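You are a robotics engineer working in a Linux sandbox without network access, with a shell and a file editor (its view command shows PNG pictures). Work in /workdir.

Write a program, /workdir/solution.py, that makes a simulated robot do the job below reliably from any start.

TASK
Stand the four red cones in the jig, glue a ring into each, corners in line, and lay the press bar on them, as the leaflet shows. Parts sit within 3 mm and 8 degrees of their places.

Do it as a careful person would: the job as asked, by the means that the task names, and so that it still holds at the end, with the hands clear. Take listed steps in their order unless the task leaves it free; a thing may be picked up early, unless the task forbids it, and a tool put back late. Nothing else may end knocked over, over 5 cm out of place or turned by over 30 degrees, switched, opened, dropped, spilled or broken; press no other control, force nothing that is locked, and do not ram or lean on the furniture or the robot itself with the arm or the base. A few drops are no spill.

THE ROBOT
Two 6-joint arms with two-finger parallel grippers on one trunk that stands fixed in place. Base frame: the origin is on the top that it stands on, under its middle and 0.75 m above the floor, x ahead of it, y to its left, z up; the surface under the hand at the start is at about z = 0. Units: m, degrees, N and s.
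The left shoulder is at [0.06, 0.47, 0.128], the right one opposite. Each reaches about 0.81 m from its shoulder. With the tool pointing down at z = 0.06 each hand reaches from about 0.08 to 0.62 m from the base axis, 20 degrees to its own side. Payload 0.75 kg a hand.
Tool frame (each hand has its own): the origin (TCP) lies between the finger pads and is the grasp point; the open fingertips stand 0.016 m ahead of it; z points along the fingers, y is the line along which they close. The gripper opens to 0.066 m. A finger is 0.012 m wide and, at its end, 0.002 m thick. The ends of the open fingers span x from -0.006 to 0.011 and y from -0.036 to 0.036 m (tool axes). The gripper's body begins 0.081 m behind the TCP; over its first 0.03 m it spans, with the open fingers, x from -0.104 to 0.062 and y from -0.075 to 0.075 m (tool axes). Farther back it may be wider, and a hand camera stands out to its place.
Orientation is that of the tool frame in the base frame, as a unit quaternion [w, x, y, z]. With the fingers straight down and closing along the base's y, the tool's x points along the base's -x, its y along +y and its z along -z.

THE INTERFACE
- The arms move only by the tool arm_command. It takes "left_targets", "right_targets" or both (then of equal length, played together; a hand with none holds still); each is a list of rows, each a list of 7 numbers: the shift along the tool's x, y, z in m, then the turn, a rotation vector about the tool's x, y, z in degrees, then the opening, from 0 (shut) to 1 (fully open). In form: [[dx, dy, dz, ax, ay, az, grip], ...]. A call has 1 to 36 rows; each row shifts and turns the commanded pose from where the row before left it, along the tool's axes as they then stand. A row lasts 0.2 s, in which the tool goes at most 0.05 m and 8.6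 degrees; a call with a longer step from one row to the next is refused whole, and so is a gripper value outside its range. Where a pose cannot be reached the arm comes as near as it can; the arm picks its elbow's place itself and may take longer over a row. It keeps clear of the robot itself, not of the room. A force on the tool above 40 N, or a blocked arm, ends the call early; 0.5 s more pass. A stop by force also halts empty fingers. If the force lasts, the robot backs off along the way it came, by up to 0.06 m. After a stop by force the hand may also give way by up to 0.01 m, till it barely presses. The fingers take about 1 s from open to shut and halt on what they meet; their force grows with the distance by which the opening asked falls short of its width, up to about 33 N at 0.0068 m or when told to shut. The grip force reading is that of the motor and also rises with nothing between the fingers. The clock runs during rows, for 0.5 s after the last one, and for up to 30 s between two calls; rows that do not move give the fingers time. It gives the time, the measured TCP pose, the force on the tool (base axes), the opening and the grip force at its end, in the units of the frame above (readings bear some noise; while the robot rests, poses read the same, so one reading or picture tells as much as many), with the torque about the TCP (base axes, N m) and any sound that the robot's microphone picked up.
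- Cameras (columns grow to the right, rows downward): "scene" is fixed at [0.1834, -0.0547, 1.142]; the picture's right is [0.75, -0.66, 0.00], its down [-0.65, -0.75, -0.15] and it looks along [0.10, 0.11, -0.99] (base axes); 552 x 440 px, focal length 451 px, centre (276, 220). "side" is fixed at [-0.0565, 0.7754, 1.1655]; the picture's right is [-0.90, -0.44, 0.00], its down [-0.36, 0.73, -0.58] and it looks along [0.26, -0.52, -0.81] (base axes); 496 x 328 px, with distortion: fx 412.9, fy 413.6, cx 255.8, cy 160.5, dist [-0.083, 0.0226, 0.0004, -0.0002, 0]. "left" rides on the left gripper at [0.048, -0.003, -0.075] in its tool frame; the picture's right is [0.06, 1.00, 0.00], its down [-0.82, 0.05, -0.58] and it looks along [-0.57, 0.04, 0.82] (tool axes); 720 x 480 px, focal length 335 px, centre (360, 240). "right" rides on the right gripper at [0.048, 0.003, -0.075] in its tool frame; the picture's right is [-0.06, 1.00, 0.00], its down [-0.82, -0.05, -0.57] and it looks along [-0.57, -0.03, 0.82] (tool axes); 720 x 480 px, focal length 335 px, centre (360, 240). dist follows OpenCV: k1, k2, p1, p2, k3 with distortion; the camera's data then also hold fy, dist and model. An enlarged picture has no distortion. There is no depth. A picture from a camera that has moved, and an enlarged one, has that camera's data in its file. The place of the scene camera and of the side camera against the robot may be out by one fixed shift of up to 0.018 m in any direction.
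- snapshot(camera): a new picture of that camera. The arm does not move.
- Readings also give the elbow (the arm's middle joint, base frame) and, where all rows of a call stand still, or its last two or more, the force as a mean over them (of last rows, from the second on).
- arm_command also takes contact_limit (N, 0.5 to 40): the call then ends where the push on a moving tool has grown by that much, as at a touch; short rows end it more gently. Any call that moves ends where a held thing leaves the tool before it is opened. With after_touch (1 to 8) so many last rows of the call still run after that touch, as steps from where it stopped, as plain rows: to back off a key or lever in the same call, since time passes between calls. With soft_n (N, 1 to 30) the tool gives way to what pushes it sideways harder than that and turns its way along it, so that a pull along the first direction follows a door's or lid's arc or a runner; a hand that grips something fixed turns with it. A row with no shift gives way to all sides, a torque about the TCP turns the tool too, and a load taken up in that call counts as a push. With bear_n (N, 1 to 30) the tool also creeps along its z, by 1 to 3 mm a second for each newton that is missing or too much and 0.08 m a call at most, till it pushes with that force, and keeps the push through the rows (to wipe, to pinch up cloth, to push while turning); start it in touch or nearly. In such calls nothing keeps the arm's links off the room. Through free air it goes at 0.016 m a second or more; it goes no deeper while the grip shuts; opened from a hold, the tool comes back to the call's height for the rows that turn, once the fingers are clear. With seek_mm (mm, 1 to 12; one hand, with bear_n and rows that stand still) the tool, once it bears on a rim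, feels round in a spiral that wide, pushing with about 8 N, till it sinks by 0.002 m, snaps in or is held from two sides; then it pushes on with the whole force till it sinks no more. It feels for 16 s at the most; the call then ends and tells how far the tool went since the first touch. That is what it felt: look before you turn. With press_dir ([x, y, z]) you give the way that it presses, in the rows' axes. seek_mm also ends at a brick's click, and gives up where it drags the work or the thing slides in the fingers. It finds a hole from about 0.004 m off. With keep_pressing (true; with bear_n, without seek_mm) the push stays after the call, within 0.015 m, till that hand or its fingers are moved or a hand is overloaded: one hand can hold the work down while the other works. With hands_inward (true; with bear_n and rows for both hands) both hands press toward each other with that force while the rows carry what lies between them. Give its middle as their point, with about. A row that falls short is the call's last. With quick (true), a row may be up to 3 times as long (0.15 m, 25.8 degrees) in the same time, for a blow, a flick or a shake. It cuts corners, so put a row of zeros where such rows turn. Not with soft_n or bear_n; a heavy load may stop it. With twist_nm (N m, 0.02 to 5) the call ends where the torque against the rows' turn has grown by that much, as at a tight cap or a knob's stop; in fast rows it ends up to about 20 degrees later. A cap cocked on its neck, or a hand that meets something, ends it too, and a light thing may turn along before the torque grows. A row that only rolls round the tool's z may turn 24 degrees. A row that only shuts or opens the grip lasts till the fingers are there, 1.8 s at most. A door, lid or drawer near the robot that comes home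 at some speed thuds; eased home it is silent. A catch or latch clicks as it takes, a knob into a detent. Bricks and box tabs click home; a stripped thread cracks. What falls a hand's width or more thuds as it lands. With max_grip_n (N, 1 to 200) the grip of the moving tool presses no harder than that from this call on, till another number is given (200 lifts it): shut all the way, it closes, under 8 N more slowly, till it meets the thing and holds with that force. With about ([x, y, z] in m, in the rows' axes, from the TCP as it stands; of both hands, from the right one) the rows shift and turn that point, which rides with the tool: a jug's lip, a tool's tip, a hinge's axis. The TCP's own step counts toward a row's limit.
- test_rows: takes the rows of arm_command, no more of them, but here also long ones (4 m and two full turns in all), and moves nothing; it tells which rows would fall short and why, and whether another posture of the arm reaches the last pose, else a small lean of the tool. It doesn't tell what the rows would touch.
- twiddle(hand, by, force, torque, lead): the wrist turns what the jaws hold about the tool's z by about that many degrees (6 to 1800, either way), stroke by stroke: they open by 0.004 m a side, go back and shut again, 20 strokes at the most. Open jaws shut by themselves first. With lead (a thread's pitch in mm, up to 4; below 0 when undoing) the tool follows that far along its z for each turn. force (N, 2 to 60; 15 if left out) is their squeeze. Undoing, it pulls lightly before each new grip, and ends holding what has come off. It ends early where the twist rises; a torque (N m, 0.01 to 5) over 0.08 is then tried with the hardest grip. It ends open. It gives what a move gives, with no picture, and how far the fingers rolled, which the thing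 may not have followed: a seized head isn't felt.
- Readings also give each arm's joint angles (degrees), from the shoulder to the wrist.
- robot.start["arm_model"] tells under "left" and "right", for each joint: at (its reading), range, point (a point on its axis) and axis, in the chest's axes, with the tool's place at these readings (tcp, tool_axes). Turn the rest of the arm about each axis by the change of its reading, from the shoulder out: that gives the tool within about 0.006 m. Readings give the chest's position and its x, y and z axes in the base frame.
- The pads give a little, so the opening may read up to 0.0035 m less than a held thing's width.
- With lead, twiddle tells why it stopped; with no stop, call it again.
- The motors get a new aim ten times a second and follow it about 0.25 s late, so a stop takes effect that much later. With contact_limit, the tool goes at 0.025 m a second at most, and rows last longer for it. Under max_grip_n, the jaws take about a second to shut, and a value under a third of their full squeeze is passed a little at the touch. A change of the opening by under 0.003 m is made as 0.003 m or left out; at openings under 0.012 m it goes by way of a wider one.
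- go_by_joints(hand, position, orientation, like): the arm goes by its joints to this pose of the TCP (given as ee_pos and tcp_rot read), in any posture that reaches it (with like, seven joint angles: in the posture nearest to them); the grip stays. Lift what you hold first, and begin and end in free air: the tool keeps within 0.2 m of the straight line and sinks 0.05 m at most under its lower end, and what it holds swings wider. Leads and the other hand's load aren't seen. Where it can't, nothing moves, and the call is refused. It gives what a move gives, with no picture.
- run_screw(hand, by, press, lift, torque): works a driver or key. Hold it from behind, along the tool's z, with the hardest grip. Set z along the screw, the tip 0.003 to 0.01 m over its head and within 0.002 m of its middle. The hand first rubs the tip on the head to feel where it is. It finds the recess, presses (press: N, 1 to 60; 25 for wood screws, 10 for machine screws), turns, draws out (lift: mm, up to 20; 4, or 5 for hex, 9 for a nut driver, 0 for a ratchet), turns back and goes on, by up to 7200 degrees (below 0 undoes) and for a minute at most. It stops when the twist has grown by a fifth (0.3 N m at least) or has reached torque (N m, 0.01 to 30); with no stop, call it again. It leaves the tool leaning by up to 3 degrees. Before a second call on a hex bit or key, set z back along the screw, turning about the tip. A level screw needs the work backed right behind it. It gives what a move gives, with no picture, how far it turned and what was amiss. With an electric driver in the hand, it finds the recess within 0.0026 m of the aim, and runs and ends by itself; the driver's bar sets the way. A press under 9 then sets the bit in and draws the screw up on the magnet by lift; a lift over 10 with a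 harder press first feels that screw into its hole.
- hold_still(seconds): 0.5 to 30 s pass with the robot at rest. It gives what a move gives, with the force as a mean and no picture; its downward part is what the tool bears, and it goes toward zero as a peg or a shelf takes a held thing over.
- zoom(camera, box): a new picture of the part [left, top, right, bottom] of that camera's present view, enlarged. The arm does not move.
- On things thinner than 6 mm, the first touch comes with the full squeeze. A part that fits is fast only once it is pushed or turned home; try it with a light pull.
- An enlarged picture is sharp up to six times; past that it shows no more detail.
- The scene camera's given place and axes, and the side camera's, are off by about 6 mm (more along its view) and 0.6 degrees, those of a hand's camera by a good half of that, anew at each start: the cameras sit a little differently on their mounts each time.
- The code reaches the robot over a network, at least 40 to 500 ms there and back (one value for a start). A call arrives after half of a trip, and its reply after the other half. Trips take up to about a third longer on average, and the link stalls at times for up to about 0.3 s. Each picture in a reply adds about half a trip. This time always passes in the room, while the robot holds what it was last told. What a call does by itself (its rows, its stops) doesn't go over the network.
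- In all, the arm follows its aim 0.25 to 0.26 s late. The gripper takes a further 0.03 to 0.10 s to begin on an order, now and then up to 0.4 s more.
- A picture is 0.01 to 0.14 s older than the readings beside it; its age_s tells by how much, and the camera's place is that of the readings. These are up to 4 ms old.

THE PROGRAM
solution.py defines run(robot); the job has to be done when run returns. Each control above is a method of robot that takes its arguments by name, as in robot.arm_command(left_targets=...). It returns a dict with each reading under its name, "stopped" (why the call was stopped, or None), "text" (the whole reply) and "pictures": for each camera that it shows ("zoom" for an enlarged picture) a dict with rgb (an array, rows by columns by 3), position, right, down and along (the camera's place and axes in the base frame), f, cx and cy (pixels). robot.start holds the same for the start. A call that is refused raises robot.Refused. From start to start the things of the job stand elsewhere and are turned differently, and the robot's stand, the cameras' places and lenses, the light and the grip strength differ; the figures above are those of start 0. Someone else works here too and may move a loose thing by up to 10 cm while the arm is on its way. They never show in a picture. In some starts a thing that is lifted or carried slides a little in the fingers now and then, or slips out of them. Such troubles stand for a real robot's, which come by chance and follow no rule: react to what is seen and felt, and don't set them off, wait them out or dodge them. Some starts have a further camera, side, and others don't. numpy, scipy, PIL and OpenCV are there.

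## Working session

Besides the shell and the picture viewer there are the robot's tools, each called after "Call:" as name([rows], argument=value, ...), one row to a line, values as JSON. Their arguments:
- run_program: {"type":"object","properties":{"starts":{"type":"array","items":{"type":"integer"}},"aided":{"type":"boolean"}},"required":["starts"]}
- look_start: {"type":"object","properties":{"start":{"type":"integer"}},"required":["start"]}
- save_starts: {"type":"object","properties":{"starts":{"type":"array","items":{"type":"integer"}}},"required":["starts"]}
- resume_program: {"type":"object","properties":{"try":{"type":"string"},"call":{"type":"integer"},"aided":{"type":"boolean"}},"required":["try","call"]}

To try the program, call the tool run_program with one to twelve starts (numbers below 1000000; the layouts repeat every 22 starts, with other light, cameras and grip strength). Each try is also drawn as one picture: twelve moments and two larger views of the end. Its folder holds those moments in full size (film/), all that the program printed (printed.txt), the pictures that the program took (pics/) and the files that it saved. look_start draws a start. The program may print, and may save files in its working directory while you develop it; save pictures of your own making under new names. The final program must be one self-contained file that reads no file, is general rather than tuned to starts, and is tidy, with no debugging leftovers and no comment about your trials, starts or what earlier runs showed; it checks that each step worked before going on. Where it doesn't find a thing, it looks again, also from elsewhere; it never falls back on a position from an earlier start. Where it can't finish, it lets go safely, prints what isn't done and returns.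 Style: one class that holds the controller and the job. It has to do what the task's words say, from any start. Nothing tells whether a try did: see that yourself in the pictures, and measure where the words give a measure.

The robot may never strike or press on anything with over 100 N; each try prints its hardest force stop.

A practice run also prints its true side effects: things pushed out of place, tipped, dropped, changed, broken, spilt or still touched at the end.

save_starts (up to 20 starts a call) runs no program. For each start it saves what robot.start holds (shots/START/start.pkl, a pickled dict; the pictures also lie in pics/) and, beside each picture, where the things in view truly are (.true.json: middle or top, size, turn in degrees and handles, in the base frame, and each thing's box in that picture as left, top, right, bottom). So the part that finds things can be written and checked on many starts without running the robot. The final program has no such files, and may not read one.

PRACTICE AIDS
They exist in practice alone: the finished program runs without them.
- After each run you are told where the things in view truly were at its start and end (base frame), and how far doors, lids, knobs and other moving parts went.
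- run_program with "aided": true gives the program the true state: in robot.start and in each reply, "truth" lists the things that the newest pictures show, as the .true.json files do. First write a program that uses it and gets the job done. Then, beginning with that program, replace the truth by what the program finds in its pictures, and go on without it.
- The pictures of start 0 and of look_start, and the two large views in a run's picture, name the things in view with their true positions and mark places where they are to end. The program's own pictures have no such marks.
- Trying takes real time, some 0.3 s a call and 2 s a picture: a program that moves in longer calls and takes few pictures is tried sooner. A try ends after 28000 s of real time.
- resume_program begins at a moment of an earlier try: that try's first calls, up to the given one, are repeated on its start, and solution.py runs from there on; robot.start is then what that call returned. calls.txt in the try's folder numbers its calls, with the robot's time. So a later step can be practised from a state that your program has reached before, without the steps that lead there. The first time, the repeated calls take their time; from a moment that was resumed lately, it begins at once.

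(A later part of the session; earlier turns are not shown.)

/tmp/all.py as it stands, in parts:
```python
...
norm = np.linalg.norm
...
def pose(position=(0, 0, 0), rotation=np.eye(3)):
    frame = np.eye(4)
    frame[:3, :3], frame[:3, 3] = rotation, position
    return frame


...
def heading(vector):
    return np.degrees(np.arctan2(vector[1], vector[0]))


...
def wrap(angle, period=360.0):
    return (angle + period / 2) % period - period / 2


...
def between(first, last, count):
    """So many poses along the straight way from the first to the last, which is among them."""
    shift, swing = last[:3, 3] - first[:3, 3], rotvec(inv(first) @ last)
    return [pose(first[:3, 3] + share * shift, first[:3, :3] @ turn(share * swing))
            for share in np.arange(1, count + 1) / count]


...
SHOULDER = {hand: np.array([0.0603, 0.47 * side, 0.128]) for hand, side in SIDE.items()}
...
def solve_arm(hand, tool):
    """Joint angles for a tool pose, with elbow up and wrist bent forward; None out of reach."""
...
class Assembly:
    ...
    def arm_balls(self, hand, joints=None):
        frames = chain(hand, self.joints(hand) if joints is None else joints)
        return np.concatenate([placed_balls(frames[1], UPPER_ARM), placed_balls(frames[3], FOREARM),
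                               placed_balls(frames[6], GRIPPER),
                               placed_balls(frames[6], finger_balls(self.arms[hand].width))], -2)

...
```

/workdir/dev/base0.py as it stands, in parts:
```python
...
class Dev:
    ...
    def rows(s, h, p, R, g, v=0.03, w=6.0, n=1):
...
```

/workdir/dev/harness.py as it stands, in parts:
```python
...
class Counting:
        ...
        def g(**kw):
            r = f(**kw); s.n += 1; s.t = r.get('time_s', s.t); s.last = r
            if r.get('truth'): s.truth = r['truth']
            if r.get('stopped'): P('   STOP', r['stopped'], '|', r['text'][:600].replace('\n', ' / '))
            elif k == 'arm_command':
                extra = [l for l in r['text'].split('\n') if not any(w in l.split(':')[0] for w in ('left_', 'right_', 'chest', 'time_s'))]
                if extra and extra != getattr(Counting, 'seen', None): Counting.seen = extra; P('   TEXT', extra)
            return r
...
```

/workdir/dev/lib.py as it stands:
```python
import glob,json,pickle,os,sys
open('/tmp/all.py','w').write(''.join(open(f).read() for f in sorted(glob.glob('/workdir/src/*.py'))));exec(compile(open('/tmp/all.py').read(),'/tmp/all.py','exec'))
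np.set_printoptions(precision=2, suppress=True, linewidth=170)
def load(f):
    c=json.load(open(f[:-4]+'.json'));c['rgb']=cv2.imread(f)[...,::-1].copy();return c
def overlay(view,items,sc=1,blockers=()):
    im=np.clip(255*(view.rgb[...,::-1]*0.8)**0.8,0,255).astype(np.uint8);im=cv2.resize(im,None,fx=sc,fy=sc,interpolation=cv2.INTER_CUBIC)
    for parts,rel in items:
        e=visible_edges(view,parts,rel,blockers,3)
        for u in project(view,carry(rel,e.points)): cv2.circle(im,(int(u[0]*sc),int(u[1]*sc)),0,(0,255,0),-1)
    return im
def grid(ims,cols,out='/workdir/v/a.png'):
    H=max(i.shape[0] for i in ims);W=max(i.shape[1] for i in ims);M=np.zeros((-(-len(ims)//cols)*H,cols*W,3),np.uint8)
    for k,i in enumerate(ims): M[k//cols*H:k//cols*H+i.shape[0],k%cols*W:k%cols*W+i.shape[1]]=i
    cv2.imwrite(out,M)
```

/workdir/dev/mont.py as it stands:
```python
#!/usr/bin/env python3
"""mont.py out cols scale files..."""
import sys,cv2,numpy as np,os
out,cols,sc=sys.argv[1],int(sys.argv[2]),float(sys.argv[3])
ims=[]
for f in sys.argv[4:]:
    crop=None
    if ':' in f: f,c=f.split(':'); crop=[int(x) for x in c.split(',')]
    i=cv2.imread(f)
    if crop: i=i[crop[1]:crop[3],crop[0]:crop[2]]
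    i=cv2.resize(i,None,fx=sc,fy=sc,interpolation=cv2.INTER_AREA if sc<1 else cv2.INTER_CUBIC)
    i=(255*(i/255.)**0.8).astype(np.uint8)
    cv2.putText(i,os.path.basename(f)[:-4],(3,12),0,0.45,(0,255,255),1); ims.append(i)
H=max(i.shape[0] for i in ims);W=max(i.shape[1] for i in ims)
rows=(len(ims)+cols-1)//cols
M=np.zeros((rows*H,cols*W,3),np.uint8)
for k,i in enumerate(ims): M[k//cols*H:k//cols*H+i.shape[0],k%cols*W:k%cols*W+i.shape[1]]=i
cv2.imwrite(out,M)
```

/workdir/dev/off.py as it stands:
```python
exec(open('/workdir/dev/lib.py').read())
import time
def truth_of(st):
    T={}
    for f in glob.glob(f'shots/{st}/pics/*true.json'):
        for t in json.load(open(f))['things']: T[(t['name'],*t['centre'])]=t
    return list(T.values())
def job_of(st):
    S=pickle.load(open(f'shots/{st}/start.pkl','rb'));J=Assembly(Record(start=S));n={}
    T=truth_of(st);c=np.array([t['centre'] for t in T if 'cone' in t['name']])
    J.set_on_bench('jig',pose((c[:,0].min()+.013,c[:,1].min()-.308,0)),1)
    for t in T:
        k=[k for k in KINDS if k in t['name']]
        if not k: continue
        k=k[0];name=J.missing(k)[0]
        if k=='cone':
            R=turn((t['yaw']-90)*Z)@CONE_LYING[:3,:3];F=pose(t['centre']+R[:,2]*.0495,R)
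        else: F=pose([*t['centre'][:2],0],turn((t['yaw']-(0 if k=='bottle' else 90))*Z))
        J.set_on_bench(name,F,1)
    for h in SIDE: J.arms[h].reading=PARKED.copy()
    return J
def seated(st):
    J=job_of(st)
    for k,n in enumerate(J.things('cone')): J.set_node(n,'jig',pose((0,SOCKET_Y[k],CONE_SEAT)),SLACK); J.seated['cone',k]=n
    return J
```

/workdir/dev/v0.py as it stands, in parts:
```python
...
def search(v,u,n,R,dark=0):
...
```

Call:
resume_program(try="018_start4", call=239)

```text
start 4: the program ran to its end; ended at 553 s after 258 calls; force stops 0; side effects: none; picture: runs/020_start4/film.png
truly, at the start (base frame, m): red cone middle [0.27, 0.284, 0.018], turned 95.0 degrees; cream ring middle [0.13, -0.001, 0.008], turned -94.0 degrees; red cone middle [0.27, 0.396, 0.018], turned 86.0 degrees; cream ring middle [0.151, -0.349, 0.008], turned 12.0 degrees; red cone middle [0.4, 0.286, 0.018], turned 84.0 degrees; cream ring middle [0.25, -0.361, 0.008], turned 41.0 degrees; red cone middle [0.4, 0.394, 0.018], turned 93.0 degrees; cream ring middle [0.337, -0.492, 0.008], turned 22.0 degrees; press bar middle [0.412, -0.024, 0.024], turned -96.0 degrees; gel glue bottle middle [0.447, -0.332, 0.054], turned -122.0 degrees
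truly, at the end (base frame, m): red cone middle [0.283, 0.12, 0.067], turned 90.0 degrees; cream ring middle [0.13, -0.001, 0.008], turned -94.0 degrees; red cone middle [0.283, 0.02, 0.067], turned 90.0 degrees; cream ring middle [0.151, -0.349, 0.008], turned 12.0 degrees; red cone middle [0.283, -0.08, 0.067], turned -30.0 degrees; cream ring middle [0.25, -0.361, 0.008], turned 41.0 degrees; red cone middle [0.283, -0.18, 0.067], turned 30.0 degrees; cream ring middle [0.337, -0.492, 0.008], turned 22.0 degrees; press bar middle [0.412, -0.024, 0.024], turned -96.0 degrees; gel glue bottle middle [0.451, -0.326, 0.054], turned -133.0 degrees
```

```bash
cd /workdir && head -c 2500 runs/020*/log.txt; ls runs/020*
```

```text
{'stopped': None, 'text': "right hand would fall short: row 21, 22, 23, 24, 25, 26, 27, 28, 29, 30 (row 21: the arm would meet the robot's body; short by 0.008 m and 0.0 degrees; no clear posture reaches the last pose from here)", 'right hand would fall short': "row 21, 22, 23, 24, 25, 26, 27, 28, 29, 30 (row 21: the arm would meet the robot's body; short by 0.008 m and 0.0 degrees; no clear posture reaches the last pose from here)", 'pictures': {}}
{'stopped': None, 'text': "right hand would fall short: row 18, 19, 20, 21, 22, 23, 24, 25, 26, 27, 28, 29, 30 (row 18: the arm would meet the robot's body; short by 0.009 m and 0.0 degrees; no clear posture reaches the last pose from here)", 'right hand would fall short': "row 18, 19, 20, 21, 22, 23, 24, 25, 26, 27, 28, 29, 30 (row 18: the arm would meet the robot's body; short by 0.009 m and 0.0 degrees; no clear posture reaches the last pose from here)", 'pictures': {}}
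{'stopped': None, 'text': "right hand would fall short: row 21, 22, 23, 24, 25, 26, 27, 28, 29, 30 (row 21: the arm would meet the robot's body; short by 0.012 m and 0.0 degrees; no clear posture reaches the last pose from here)", 'right hand would fall short': "row 21, 22, 23, 24, 25, 26, 27, 28, 29, 30 (row 21: the arm would meet the robot's body; short by 0.012 m and 0.0 degrees; no clear posture reaches the last pose from here)", 'pictures': {}}
[0 437s] END cpu 1.490362715
calls.txt
film
film.png
log.txt
printed.txt
probe.pkl
solution.py
```

```bash
cd /workdir && cat > /tmp/t.py <<'EOF'
exec(open('/workdir/dev/off.py').read())
import re
J=seated(4);D=pickle.load(open('runs/020_start4/probe.pkl','rb'));rows=[];other={}
for tools,text in D:
    m=re.search(r'\(row (\d+): ([^;]*);',text)
    if not m: other['ok']=other.get('ok',0)+1; continue
    k=int(m[1])
    if 'body' not in m[2] or k<10: other[m[2]+str(k<10)]=other.get(m[2]+str(k<10),0)+1; continue
    T=between(tools[k-2],tools[k-1],2)[0];q=solve_arm('right',T)
    b=J.arm_balls('right',q)[5:];c=b[:,:3]-SHOULDER['right']*[1,1,0]
    r=norm(c[:,:2],axis=1)-b[:,3]
    # distance to shoulder cylinder r=0, top .165
    d=np.hypot(norm(c[:,:2],axis=1),np.maximum(c[:,2]-.15,0))-b[:,3];i=d.argmin()
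    up=J.arm_balls('right',q)[:5];du=(norm(b[6:,None,:3]-up[:,:3],axis=2)-b[6:,None,3]-up[:,3]).min()
    rows.append((d[i]*1e3,i,c[i,2]*1e3,wrap(heading(c[i])-q[0]),du*1e3,norm(T[:2,3]-SHOULDER['right'][:2])*1e3,*q))
print(other);R=np.array(rows);R=R[np.argsort(-R[:,0])]
np.set_printoptions(precision=0,linewidth=200,threshold=10000);print(len(R));print(R[:25]);print(R[25::10])
EOF
python3 /tmp/t.py
```

```text
{}
258
[[ 122.   31.   95.    2.  152.  165.  118.  -12.  148.  -11.   57.  -30.]
 [ 120.   36.   91.   -9.   96.  155.  116.  -11.  143.  -18.   74.  152.]
 [ 116.   31.  129.    4.  135.  155.  106.  -20.  146.   -9.   67.  -28.]
 [ 114.   45.   95.   -3.  145.  155.  -24.  -14.  150.   10.   57.   28.]
 [ 113.   10.  113.    8.  146.  165.   45.  -14.  149.  -13.   56.  -38.]
 [ 113.   17.  172.   25.   97.  155.   82.   -5.  146.   20.   65. -155.]
 [ 113.   10.  104.    0.  109.  165.   44.   -6.  147.   24.   63. -149.]
 [ 113.   10.  113.    8.  146.  165.   43.  -14.  150.  -13.   55.  -38.]
 [ 113.   16.  206.  -21.   86.  145.   32.  -12.  144.  -15.   75.  157.]
 [ 113.    6.  138.    3.   98.  155.  121.  -13.  145.  -20.   72.  149.]
 [ 111.   31.   95.    2.  146.  155.   87.  -14.  150.  -11.   57.  -31.]
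 [ 111.    6.  113.   -4.  144.  175.   18.  -13.  149.   16.   54.   46.]
 [ 111.   13.  116.   14.  138.  165.  -11.  -22.  154.   -0.   47.   36.]
 [ 110.   10.  116.   15.  144.  175.   31.  -20.  153.    0.   47.  -53.]
 [ 110.   17.  164.   30.  113.  165.   62.  -14.  150.   14.   55. -140.]
 [ 110.    6.  104.  -25.  143.  205.  137.  -13.  154.  -43.   47.  122.]
 [ 109.    6.  113.    3.  129.  175.  -13.  -14.  149.  -16.   53.  132.]
 [ 109.   13.  116.   13.  138.  165.  -15.  -22.  154.   -0.   47.   34.]
 [ 109.   13.  126.  -17.  137.  145.   71.  -15.  151.   -8.   58.  -23.]
 [ 108.   10.  113.    2.  142.  175.  110.  -14.  150.  -16.   53.  -49.]
 [ 108.   31.   95.    6.  137.  145.   59.  -16.  151.   -9.   58.  -24.]
 [ 108.   10.  116.   18.  138.  165.   39.  -22.  154.    0.   47.  -45.]
 [ 107.    6.  116.   14.  128.  175.   45.  -20.  153.   -0.   47.  123.]
 [ 107.   36.   91.  -11.   90.  145.    7.  -14.  146.  -19.   73.  151.]
 [ 107.    6.  113.    1.  132.  175.   -8.  -14.  150.  -16.   53.  130.]]
[[ 107.   10.  113.   25.  136.  185.    8.  -23.  157.   20.   40.  -74.]
 [ 104.   10.  104.   20.  141.  195.   38.  -11.  153.   39.   52. -129.]
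 [ 102.    6.  116.  -11.  142.  175.   39.  -20.  153.   -0.   47.   65.]
 [ 101.    4.  238.    0.  130.  205.   78.  -21.  161.   49.   37. -105.]
 [ 100.   10.  138.    1.  103.  155.  -35.  -15.  147.   23.   71. -144.]
 [  99.   10.  116.    9.  139.  175.   -6.  -20.  153.    0.   47.  -70.]
 [  97.    6.  116.   -7.  138.  175.  -29.  -20.  153.   -0.   47.   76.]
 [  95.   10.  116.  -14.  127.  165.   73.  -22.  154.    0.   47. -119.]
 [  94.   17.  172.    9.   79.  135.  -21.   -4.  145.    9.   68. -169.]
 [  92.   13.   99.    5.  125.  175.   86.  -30.  161.  -11.   35.   34.]
 [  90.   10.  113.   20.  135.  175.   44.  -22.  156.   21.   45.  -94.]
 [  88.   10.  147.   -4.  119.  165.  128.  -25.  150.  -16.   61.  -62.]
 [  86.   17.  164.   23.   92.  155.   33.  -14.  149.    9.   57. -154.]
 [  85.    6.  116.   -5.  131.  165.   60.  -22.  154.   -0.   47.   80.]
 [  84.   10.  150.   -2.  119.  165.   44.  -28.  151.    0.   57.  -93.]
 [  82.    6.  113.  -11.  129.  165.   77.  -21.  155.  -20.   49.  112.]
 [  80.   13.  116.   -9.  127.  145.   10.  -27.  158.    0.   49.  -16.]
 [  79.    6.  138.  -33.  116.  175.    6.  -28.  157.  -36.   57.  112.]
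 [  74.   10.  138.   47.  111.  165.  -23.  -41.  164.   36.   52.  -91.]
 [  72.   13.  126.    1.  114.  115.   26.  -20.  155.    0.   60.    1.]
 [  70.   17.  120.   24.  119.  175.   77.  -27.  160.  -18.   39. -116.]
 [  66.   12.  199.   11.  103.  155.    1.  -50.  166.   33.   52.  -78.]
 [  57.   13.  150.    4.  107.  125.   75.  -39.  156.   -0.   62.    5.]
 [  48.   13.  150.   -6.  100.  115.  -15.  -42.  158.    0.   64.   -8.]]
```

```bash
cd /workdir && cat > /tmp/t.py <<'EOF'
exec(open('/workdir/dev/off.py').read())
import re
from scipy.optimize import least_squares
J=seated(4);D=pickle.load(open('runs/020_start4/probe.pkl','rb'));Ts=[];Qs=[]
for tools,text in D:
    m=re.search(r'\(row (\d+): ([^;]*);',text);k=int(m[1])
    T=between(tools[k-2],tools[k-1],2)[0];Ts.append(pose(-SHOULDER['right']*[1,1,0])@T);Qs.append(solve_arm('right',T))
Ts=np.array(Ts);Qs=np.array(Qs);r=norm(Ts[:,:2,3],axis=1)*1e3;z=Ts[:,2,3]*1e3
bear=np.degrees(np.arctan2(Ts[:,1,3],Ts[:,0,3]))
slant=np.round(np.degrees(np.arcsin(Ts[:,2,0]*-1)));yaw=wrap(np.degrees(np.arctan2(-Ts[:,0,1],Ts[:,1,1]))-bear)
for zz in (26,60):
  for s in (-15,0,15,30):
    m=(abs(z-zz)<2)&(slant==s);o=np.argsort(yaw[m])
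    print(zz,s,' '.join(f'{a:.0f}:{b:.0f}({c:.0f})' for a,b,c in zip(yaw[m][o],r[m][o],bear[m][o])))
EOF
python3 /tmp/t.py
```

```text
26 -15 -141:175(23) -138:175(-23) -119:175(71) -112:185(110) -103:165(91) -89:165(-11) -88:175(108) -82:175(114) -82:165(-1) -79:175(23) -71:175(32) -45:155(-13) -27:145(1) -24:135(-10) -1:115(49) -1:115(27) -0:115(60) 1:125(25) 37:145(62) 40:145(49) 48:165(107) 49:155(75) 59:165(32) 60:165(30) 73:165(58) 74:175(95) 92:175(18) 96:175(39) 96:165(63) 98:175(33) 118:185(52) 123:175(90) 130:175(99) 133:175(96) 136:165(88) 143:175(64) 144:175(44) 155:175(-10)
26 0 -154:155(26) -140:165(90) -137:155(-5) -134:175(20) -123:175(45) -119:175(45) -117:175(36) -109:165(80) -103:165(70) -95:175(-14) -92:175(41) -80:165(60) -76:175(-29) -72:165(74) -65:175(39) -61:165(73) -60:165(80) -54:155(86) -48:165(2) -36:165(-11) -36:155(13) -34:165(-15) -26:145(99) -25:145(100) -19:145(69) -19:145(-7) -17:145(-14) -17:135(23) -11:135(88) -7:135(46) 0:135(70) 1:135(56) 14:145(22) 16:145(10) 24:145(51) 32:155(2) 33:155(49) 34:155(64) 36:155(-5) 45:165(39) 53:175(31) 62:175(16) 68:175(93) 70:175(-6) 72:175(109) 76:165(16) 83:165(23) 93:175(26) 103:165(-4) 119:175(33) 119:165(73) 120:175(95) 133:165(-6) 136:165(35) 136:165(66) 146:155(114) 148:155(-19) 148:155(12)
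26 15 -155:145(101) -139:155(80) -123:165(24) -107:175(-27) -104:175(-23) -80:165(59) -77:175(57) -59:185(98) -45:175(78) -40:175(-6) -40:175(-16) -35:165(8) -31:175(110) -30:175(113) -29:175(90) -26:185(97) -24:175(42) -18:175(78) -7:175(-1) -5:175(-5) -1:175(2) 3:175(-8) 5:185(102) 18:175(74) 31:175(33) 43:175(-15) 45:185(22) 62:175(61) 75:175(99) 81:175(110) 90:165(12) 97:175(107) 98:165(58) 114:165(103) 118:165(75) 136:155(50) 138:155(43) 151:135(42)
26 30 -159:125(33) -158:125(10) -143:125(-21) -73:195(33) -72:175(-7) -60:205(108) -60:195(-18) -60:195(16) -57:185(1) -47:195(-0) -46:195(62) -41:185(35) -37:195(-22) -34:185(-3) -11:195(-14) 8:195(81) 9:205(-24) 9:195(82) 14:195(20) 39:205(104) 56:195(85) 62:195(67) 70:185(16) 70:195(68) 81:185(-26) 86:175(6) 89:175(1) 91:175(43) 107:165(70) 107:155(74) 120:155(105) 140:135(93) 152:135(-9)
60 -15 -143:165(91) -131:165(-20) -109:165(53) -84:155(89) -76:155(-0) -71:155(64) -66:145(5) -55:145(24) -52:145(89) -9:125(40) -5:115(11) 42:155(96) 88:165(111) 100:175(107) 102:155(-9) 125:165(86) 129:175(106) 132:165(-2) 149:155(74)
60 0 -146:155(114) -146:145(-25) -139:145(-27) -134:145(-2) -121:165(32) -109:155(10) -106:165(-26) -100:165(-25) -99:155(84) -77:165(56) -76:175(115) -73:165(100) -69:155(9) -48:155(28) -44:155(47) -38:155(62) -5:125(75) 8:115(-15) 20:135(23) 24:135(9) 31:145(80) 41:155(9) 56:155(-26) 92:165(87) 93:165(44) 95:175(108) 119:165(-19) 130:155(99) 131:155(-16) 135:145(95) 142:135(17) 151:145(-7)
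60 15 -149:135(4) -140:145(91) -119:155(78) -101:155(72) -93:155(-17) -68:165(-27) -68:165(22) -33:145(15) 30:145(-9) 36:165(83) 45:155(-21) 60:175(37) 68:165(27) 71:165(73) 74:175(112) 87:155(3) 109:165(55) 124:155(33) 143:135(12) 156:135(-1)
60 30 -129:145(12) -120:155(93) -116:145(-19) -113:155(95) -78:165(-19) -58:175(18) -55:175(-29) -36:165(85) -35:165(92) -17:165(105) -16:145(48) -13:155(110) 3:155(44) 20:155(0) 26:155(35) 35:165(11) 39:165(-20) 45:165(1) 102:155(62) 103:155(-6)
```

```bash
cd /workdir && cat >> /tmp/t.py <<'EOF'
from scipy.optimize import differential_evolution
B=np.array([J.arm_balls('right',q)[5:] for q in Qs]);B[...,:3]-=SHOULDER['right']*[1,1,0];B*=1e3
grp=np.array([0]*6+[1,2,2,2,1]+[3,3]+[4]+[5]*4+[6]*28)
rho=norm(B[...,:2],axis=-1)
def gap(p):
    d=np.min([np.hypot(np.maximum(rho-p[k],0),np.maximum(B[...,2]-p[k+1],0))-p[k+2] for k in (0,3)],0)
    return d-B[...,3]-np.r_[p[6:]][grp]
res=differential_evolution(lambda p:np.mean(np.minimum(abs(gap(p).min(1)),15)**2),[(0,120),(0,110),(0,60),(0,90),(90,220),(0,90)]+[(-30,30)]*3+[(-.1,.1)]+[(-40,30)]*3,seed=1,maxiter=150,popsize=10,tol=1e-3)
print(res.x.round(),res.fun**.5);g=gap(res.x);print(np.percentile(g.min(1),[0,5,25,50,75,95,100]).round(),np.bincount(grp[g.argmin(1)]))
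EOF
python3 /tmp/t.py | tail -2
```

```text
[120.  72.   1.  12. 179.  29.  -9.   9.  21.   0. -11.  10.  -4.] 4.806943601032046
[-11.  -7.  -3.  -0.   3.   8.  17.] [  0   7  42   2   1   8 198]
```

```bash
cd /workdir && ls runs/019_start4/pics | grep png | tail -20 | tr '\n' ' '; python3 dev/mont.py v/a.png 2 2.6 runs/019_start4/o010_right.jpg:210,50,500,260 runs/019_start4/o022_right.jpg:180,20,520,260 runs/019_start4/o007_right.jpg:210,50,500,260 runs/019_start4/o025_right.jpg:210,0,500,210
```

```text
284_right.png 287_right.png 289_right.png 293_right.png 295_right.png 301_right.png 305_right.png 309_right.png 311_scene.png 312_zoom.png 314_right.png 317_right.png 323_right.png 330_right.png 336_right.png 
```

View /workdir/v/a.png

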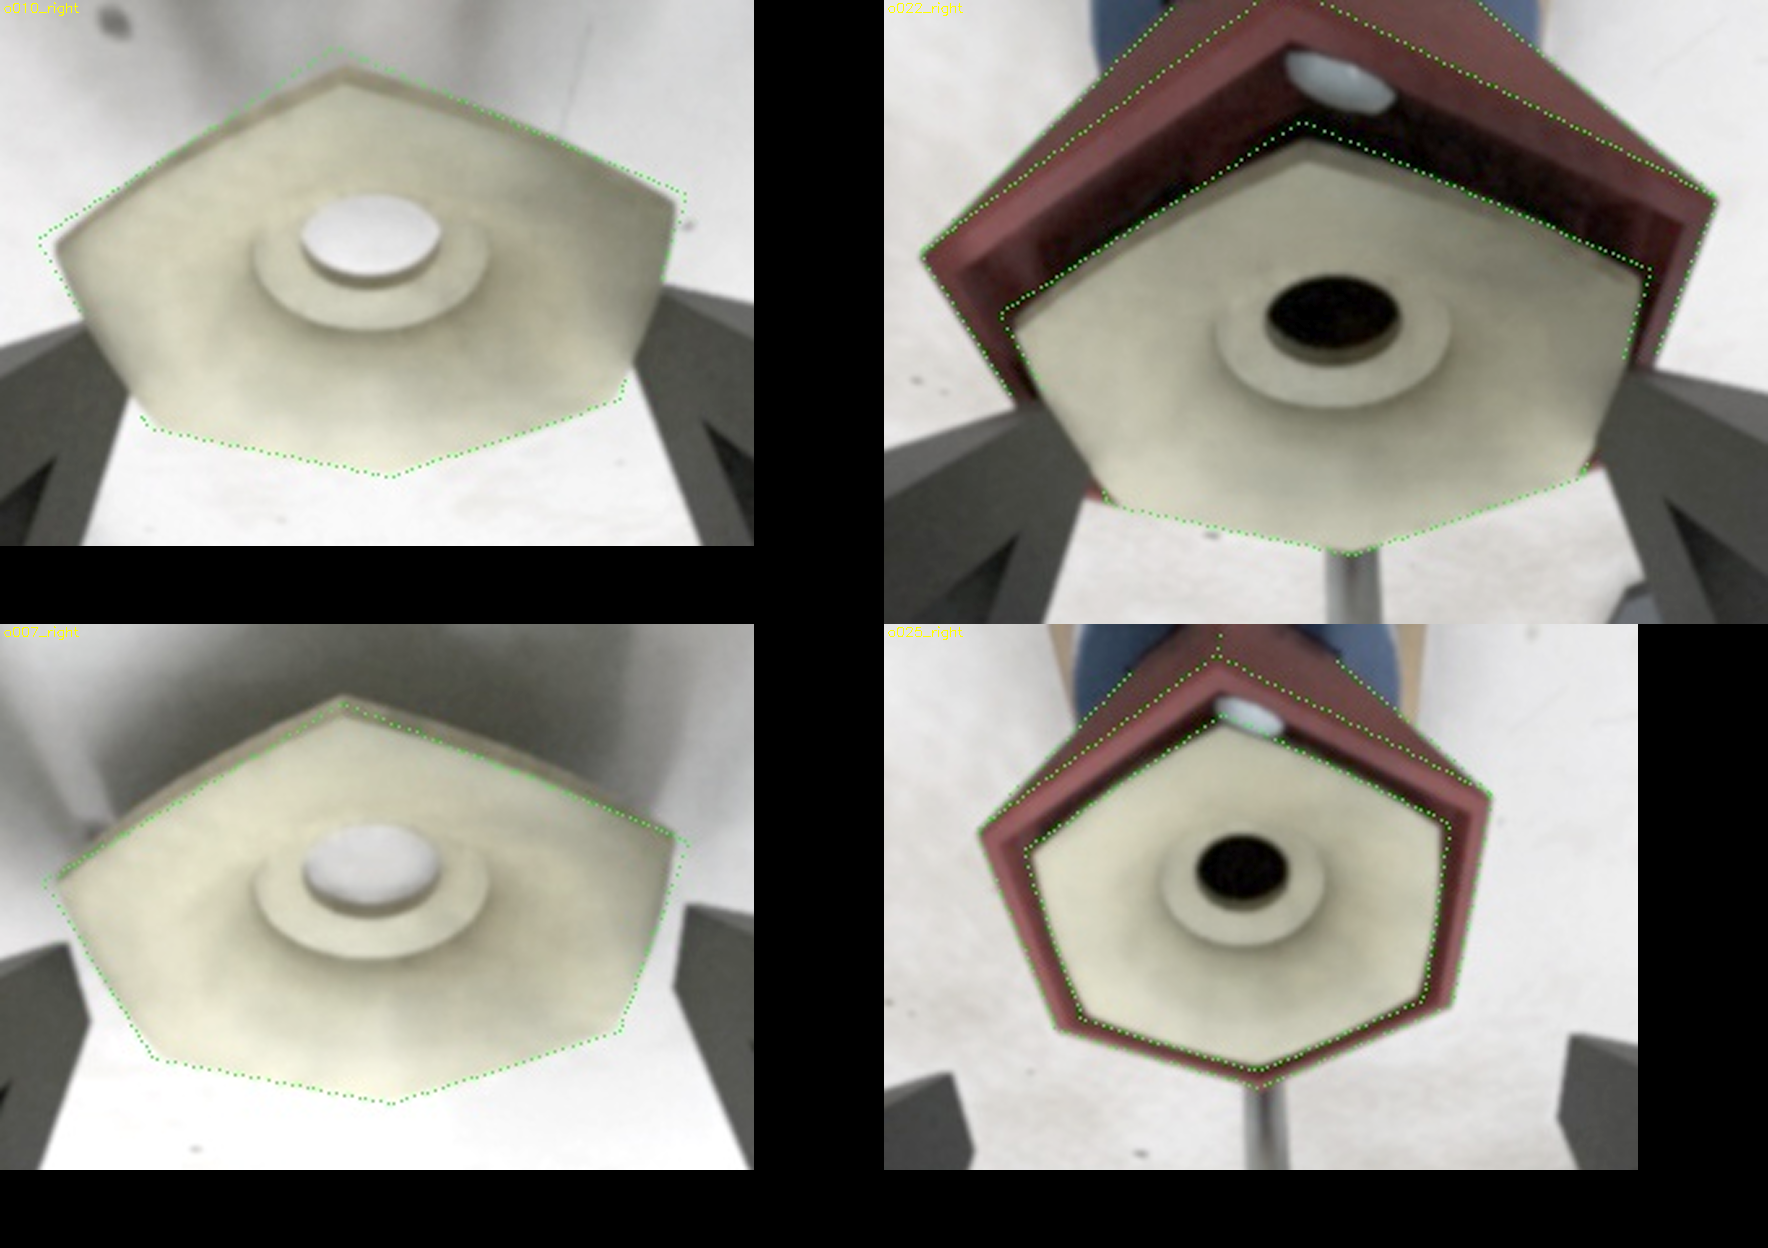

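```bash
cd /workdir && ls && wc -l src/* dev/* && cat mk.sh && cat src/a_head.py src/b_geom.py src/c_models.py
```

```text
dev
mk.sh
pics
runs
shots
solution.py
src
start0
v
    14 src/a_head.py
    82 src/b_geom.py
   152 src/c_models.py
   280 src/d_vision.py
   107 src/e_arm.py
   487 src/f_core.py
   297 src/g_job.py
    24 dev/an4.py
    23 dev/an5.py
    15 dev/an6.py
    69 dev/base0.py
   472 dev/cal.pkl
    12 dev/chk.py
    27 dev/col.py
    28 dev/det.py
    20 dev/e1.py
    35 dev/e2.py
    21 dev/e3.py
    15 dev/e4.py
     9 dev/e5.py
     7 dev/ed.py
    19 dev/fit2.py
    16 dev/fitbar.py
    19 dev/fitbottle.py
    30 dev/fitcone.py
    33 dev/fitfinger.py
    33 dev/fitjig0.py
    12 dev/fitjig1.py
    98 dev/harness.py
     4 dev/j0.pkl
     2 dev/j1.pkl
    15 dev/lib.py
    18 dev/mont.py
    12 dev/mount.py
    25 dev/off.py
    36 dev/plan1.py
    32 dev/plan2.py
    19 dev/plan3.py
    10 dev/plan4.py
    23 dev/prof.py
    20 dev/rect.py
    24 dev/shape.py
     4 dev/t1.py
   113 dev/v0.py
     9 dev/x1.py
    35 dev/x2.py
    22 dev/x3.py
     9 dev/x4.py
    14 dev/x5.py
    20 dev/x6.py
    21 dev/x_play.py
  2943 total
#!/bin/bash
# mk.sh final | mk.sh [experiment.py]
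cd /workdir
if [ "$1" = final ]; then cat src/*.py > solution.py; else cat src/*.py dev/harness.py $1 > solution.py; fi
python3 -c "import ast;ast.parse(open('solution.py').read())"
"""Stand four cones in the jig, glue a ring into each and lay the press bar on them.

Every part is found by fitting the edges of a solid model to the pictures. The same fits
calibrate the arms, whose readings differ from where the hands truly are.
Lengths are in metres, angles in degrees; a twist is three degrees and three millimetres.
"""
import itertools
from types import SimpleNamespace as Record

import cv2
import numpy as np
from scipy.spatial import ConvexHull
from scipy.spatial.transform import Rotation

# ---------------------------------------------------------------- geometry

X, Y, Z = np.eye(3)
inv = np.linalg.inv
norm = np.linalg.norm


def turn(vector):
    """Rotation matrix of a rotation vector."""
    return Rotation.from_rotvec(np.asarray(vector, float), degrees=True).as_matrix()


def rotvec(matrix):
    return Rotation.from_matrix(matrix[:3, :3]).as_rotvec(degrees=True)


def pose(position=(0, 0, 0), rotation=np.eye(3)):
    frame = np.eye(4)
    frame[:3, :3], frame[:3, 3] = rotation, position
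    return frame


def spin(vector):
    return pose(rotation=turn(vector))


def carry(frame, points):
    return np.asarray(points) @ frame[:3, :3].T + frame[:3, 3]


def from_twist(twist):
    return pose(np.asarray(twist[3:]) / 1000, turn(twist[:3]))


def to_twist(frame):
    return np.r_[rotvec(frame), frame[:3, 3] * 1000]


def adjoint(frame):
    """Maps a small twist from the given frame into its parent."""
    rotation = frame[:3, :3]
    lever = np.cross(frame[:3, 3] * 1000 * np.pi / 180, rotation.T).T
    return np.block([[rotation, np.zeros((3, 3))], [lever, rotation]])


def spread(*sigmas):
    """Covariance of independent errors."""
    return np.diag(np.square(np.maximum(sigmas, 1e-3)))


def heading(vector):
    return np.degrees(np.arctan2(vector[1], vector[0]))


def angle_between(a, b):
    return np.degrees(np.arctan2(norm(np.cross(a, b)), np.dot(a, b)))


def wrap(angle, period=360.0):
    return (angle + period / 2) % period - period / 2


def tool_axes(yaw, pitch=0.0, roll=0.0):
    """Fingers down, leant forward by pitch toward the heading yaw, then rolled."""
    return turn(yaw * Z) @ turn((180 - pitch) * Y) @ turn(roll * Z)


def raised(frame, height):
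    return pose(height * Z) @ frame


def ramp(value, low, high):
    return np.clip((value - low) / (high - low), 0, 1)


def between(first, last, count):
    """So many poses along the straight way from the first to the last, which is among them."""
    shift, swing = last[:3, 3] - first[:3, 3], rotvec(inv(first) @ last)
    return [pose(first[:3, 3] + share * shift, first[:3, :3] @ turn(share * swing))
            for share in np.arange(1, count + 1) / count]


# ---------------------------------------------------------------- solid models (given in mm)

def circle(radius, z, count=24, y=0.0, phase=0.0, depth=None):
    angles = np.radians(phase + np.arange(count) * 360 / count)
    return np.c_[radius * np.cos(angles), y + (depth or radius) * np.sin(angles), np.full(count, z)]


def hexagon(radius, z, y=0.0):
    """Corners on the y axis, flats facing x."""
    return circle(radius, z, 6, y, 30)


def block(xs, ys, zs):
    return np.array([[x, y, z] for x in xs for y in ys for z in zs], float)


def solid(colour, *points, marks=(), drawn=None):
    """Convex hull of the points with its edges; marks are closed lines on its upper face.

    drawn picks, by their two ends, the edges that are modelled well enough to be fitted.
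    """
    points = np.vstack(points)
    hull = ConvexHull(points)
    normals = hull.equations[:, :3]
    ends, sides = [], []
    for face, corners in enumerate(hull.simplices):
        for k, other in enumerate(hull.neighbors[face]):
            edge = points[np.delete(corners, k)]
            if other > face and normals[face] @ normals[other] < 0.99999:
                if drawn is None or drawn(edge):
                    ends.append(edge)
                    sides.append((normals[face], normals[other]))
    creased = [a @ b < 0.8 for a, b in sides]
    for line in marks:
        ends += list(np.stack([line, np.roll(line, -1, 0)], 1))
        sides += [(Z, Z)] * len(line)
        creased += [True] * len(line)
    return Record(colour=colour, ends=np.reshape(ends, (-1, 2, 3)) / 1000,
                  sides=np.reshape(sides, (-1, 2, 3)), creased=np.array(creased, bool),
                  planes=np.unique(hull.equations.round(6), axis=0) / [1, 1, 1, 1000],
                  corners=points / 1000)


SOCKET_Y = np.array([-0.15, -0.05, 0.05, 0.15])
SOCKET_TOP, PIN_Y, PIN_TOP = 0.0645, 0.212, 0.155
JIG = [solid("brown", block((-42, 42), (-235, 235), (0, 12)), drawn=lambda e: e[:, 2].min() > 1)]
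JIG += [solid("blue", circle(33.6, 12, y=y), circle(29.1, 64.5, y=y),
              marks=[hexagon(21.6, 64.5, y)], drawn=lambda e: e[:, 2].max() > 13)
        for y in SOCKET_Y * 1000]
JIG += [solid("any", circle(5, 22, 16, y), circle(5, 153, 16, y), circle(4, 155, 16, y),
              drawn=lambda e: e[:, 2].max() > 23) for y in (-212, 212)]
JIG += [solid("any", circle(11, 12, y=y), circle(11, 22, y=y), drawn=lambda e: e[:, 2].max() > 13)
        for y in (-212, 212)]

# The cone's origin is the middle of its mouth, its tip on -z.
CONE = [solid("red", hexagon(41, 0), hexagon(2.3, -99))]
CONE_LYING = pose((0, 0, 0.0336), turn(71.3 * Y))

RING = [solid("cream", hexagon(33.4, 16), hexagon(32.6, 13.5), circle(17, 0),
              drawn=lambda e: e[:, 2].min() > 15)]

BAR = [solid("steel", block((-14, 14), (-228, 228), (12, 24)),
             marks=[circle(6.4, 24, 16, y) for y in (-212, 212)]),
       solid("slate", block((-9.5, 9.5), (-34, 34), (24, 47.3)))]
BAR += [solid("any", circle(27, 0, y=y), circle(27, 2, y=y), circle(10, 10, y=y),
              drawn=lambda e: False) for y in SOCKET_Y * 1000]

BOTTLE = [solid("any", circle(17, 0, depth=11.5), circle(17, 50, depth=11.5), circle(6.8, 63),
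                drawn=lambda e: e[:, 2].max() < 1 or np.ptp(e[:, 2]) > 1),
          solid("yellow", circle(7.4, 63, 16), circle(7.4, 72, 16), circle(3.4, 75.4, 16)),
          solid("yellow", circle(3.4, 75.4, 12), circle(0.7, 108, 12))]
NOZZLE = pose((0, 0, 0.108))


# What stands round the work: the robot's own pole and bases, and, from the jig, the bench's walls.
FLOOR = [solid("any", block((-300, 1000), (-1200, 1200), (-100, 0)))]
STAND = [solid("any", circle(radius, 0, 12), circle(radius, top, 12))
         for radius, top in ((24, 1100), (55, 40))]
BASE = [solid("any", circle(radius, 0, 12), circle(radius, top, 12))
        for radius, top in ((100, 22), (62, 165))]
WALLS = [solid("any", block((-700, 600), (-800, -625), (-100, 1000))),
         solid("any", block((430, 600), (-800, 1200), (-100, 1000)))]
LEAFLET = [solid("any", block((225, 430), (-310, 310), [0]), block((345, 430), (-310, 310), [250]))]


def edge_balls(parts):
    """Small balls along a model's outline, to stand for it while it is carried."""
    points = []
    for part in parts:
        for corner, other in itertools.combinations(part.corners[::1 + len(part.corners) // 14], 2):
            points += list(np.linspace(corner, other, 2 + int(norm(other - corner) / 0.02)))
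    points = np.array(points)
    outermost = np.argsort(-norm(points - points.mean(0), axis=1))
    _, first = np.unique((points[outermost] / 0.02).round(), axis=0, return_index=True)
    return np.c_[points[outermost][first], np.full(len(first), 0.001)]


def kind(parts, count, colour, height, radius, headings, rest=np.eye(4), usual=0.75, least=30,
         rough=0.004):
    """A sort of thing. It shows as a patch of a colour, at a height and of a radius.

    rest is its pose on the bench under that patch, headings the turns to try, and usual the
    share of its edges that a good fit finds. A view must show at least so many points of them.
    rough is the share by which its distance, judged by its size, may be out.
    """
    return Record(parts=parts, count=count, colour=colour, height=height, radius=radius, rest=rest,
                  headings=headings, usual=usual, least=least, rough=rough, balls=edge_balls(parts))


KINDS = {
    "jig": kind(JIG, 1, "blue", 0.05, 0.03, (0,), pose((0, 0.05, 0)), usual=0.7),
    "cone": kind(CONE, 4, "red", 0.03, 0.03, sorted(range(-180, 180, 24), key=abs),
                 pose((0.027, 0, 0)) @ CONE_LYING),
    "bar": kind(BAR, 1, "slate", 0.045, 0.014, sorted(range(-90, 90, 10), key=abs), usual=0.7),
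    "ring": kind(RING, 4, "cream", 0.015, 0.028, (0, 20, 40), least=20, rough=0.008),
    "bottle": kind(BOTTLE, 1, "yellow", 0.055, 0.009, (90, 45, 135, 0), usual=0.65, least=10,
                   rough=0.06),
}


def kind_of(name):
    return KINDS[name.split()[0]]


def names_of(label):
    count = KINDS[label].count
    return [label] if count == 1 else [f"{label} {k + 1}" for k in range(count)]


def mirrored(width, colour, points, **options):
    """A pair of finger solids at an opening, in the tool frame."""
    points = np.array(points, float) + [0, width * 500, 0]
    return [solid(colour, points * [1, side, 1], **options) for side in (-1, 1)]


def fingertips(width):
    """The outline of the fingers' ends."""
    points = [[8.9, 0, 16], [-1.1, 0, 16], [8.9, 1.5, 16], [-1.1, 1.5, 16],
              [-10.6, 0, -45], [-10.6, 20, -45], [18.6, 0, -30], [18.6, 20, -30]]
    parts = mirrored(width, "dark", points, drawn=lambda e: e[:, 2].max() > 0)
    for part in parts:
        part.creased[:] = False
    return parts


def finger_shadow(width):
    """A little more than the fingers cover in their camera's picture."""
    return mirrored(width, "dark", np.vstack([block((-2.3, 10), (-1, 2.5), [17]),
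                                              block((-13, 21), (-1, 21), [-30]),
                                              block((-17, 29), (-1, 21), [-62])]))
```

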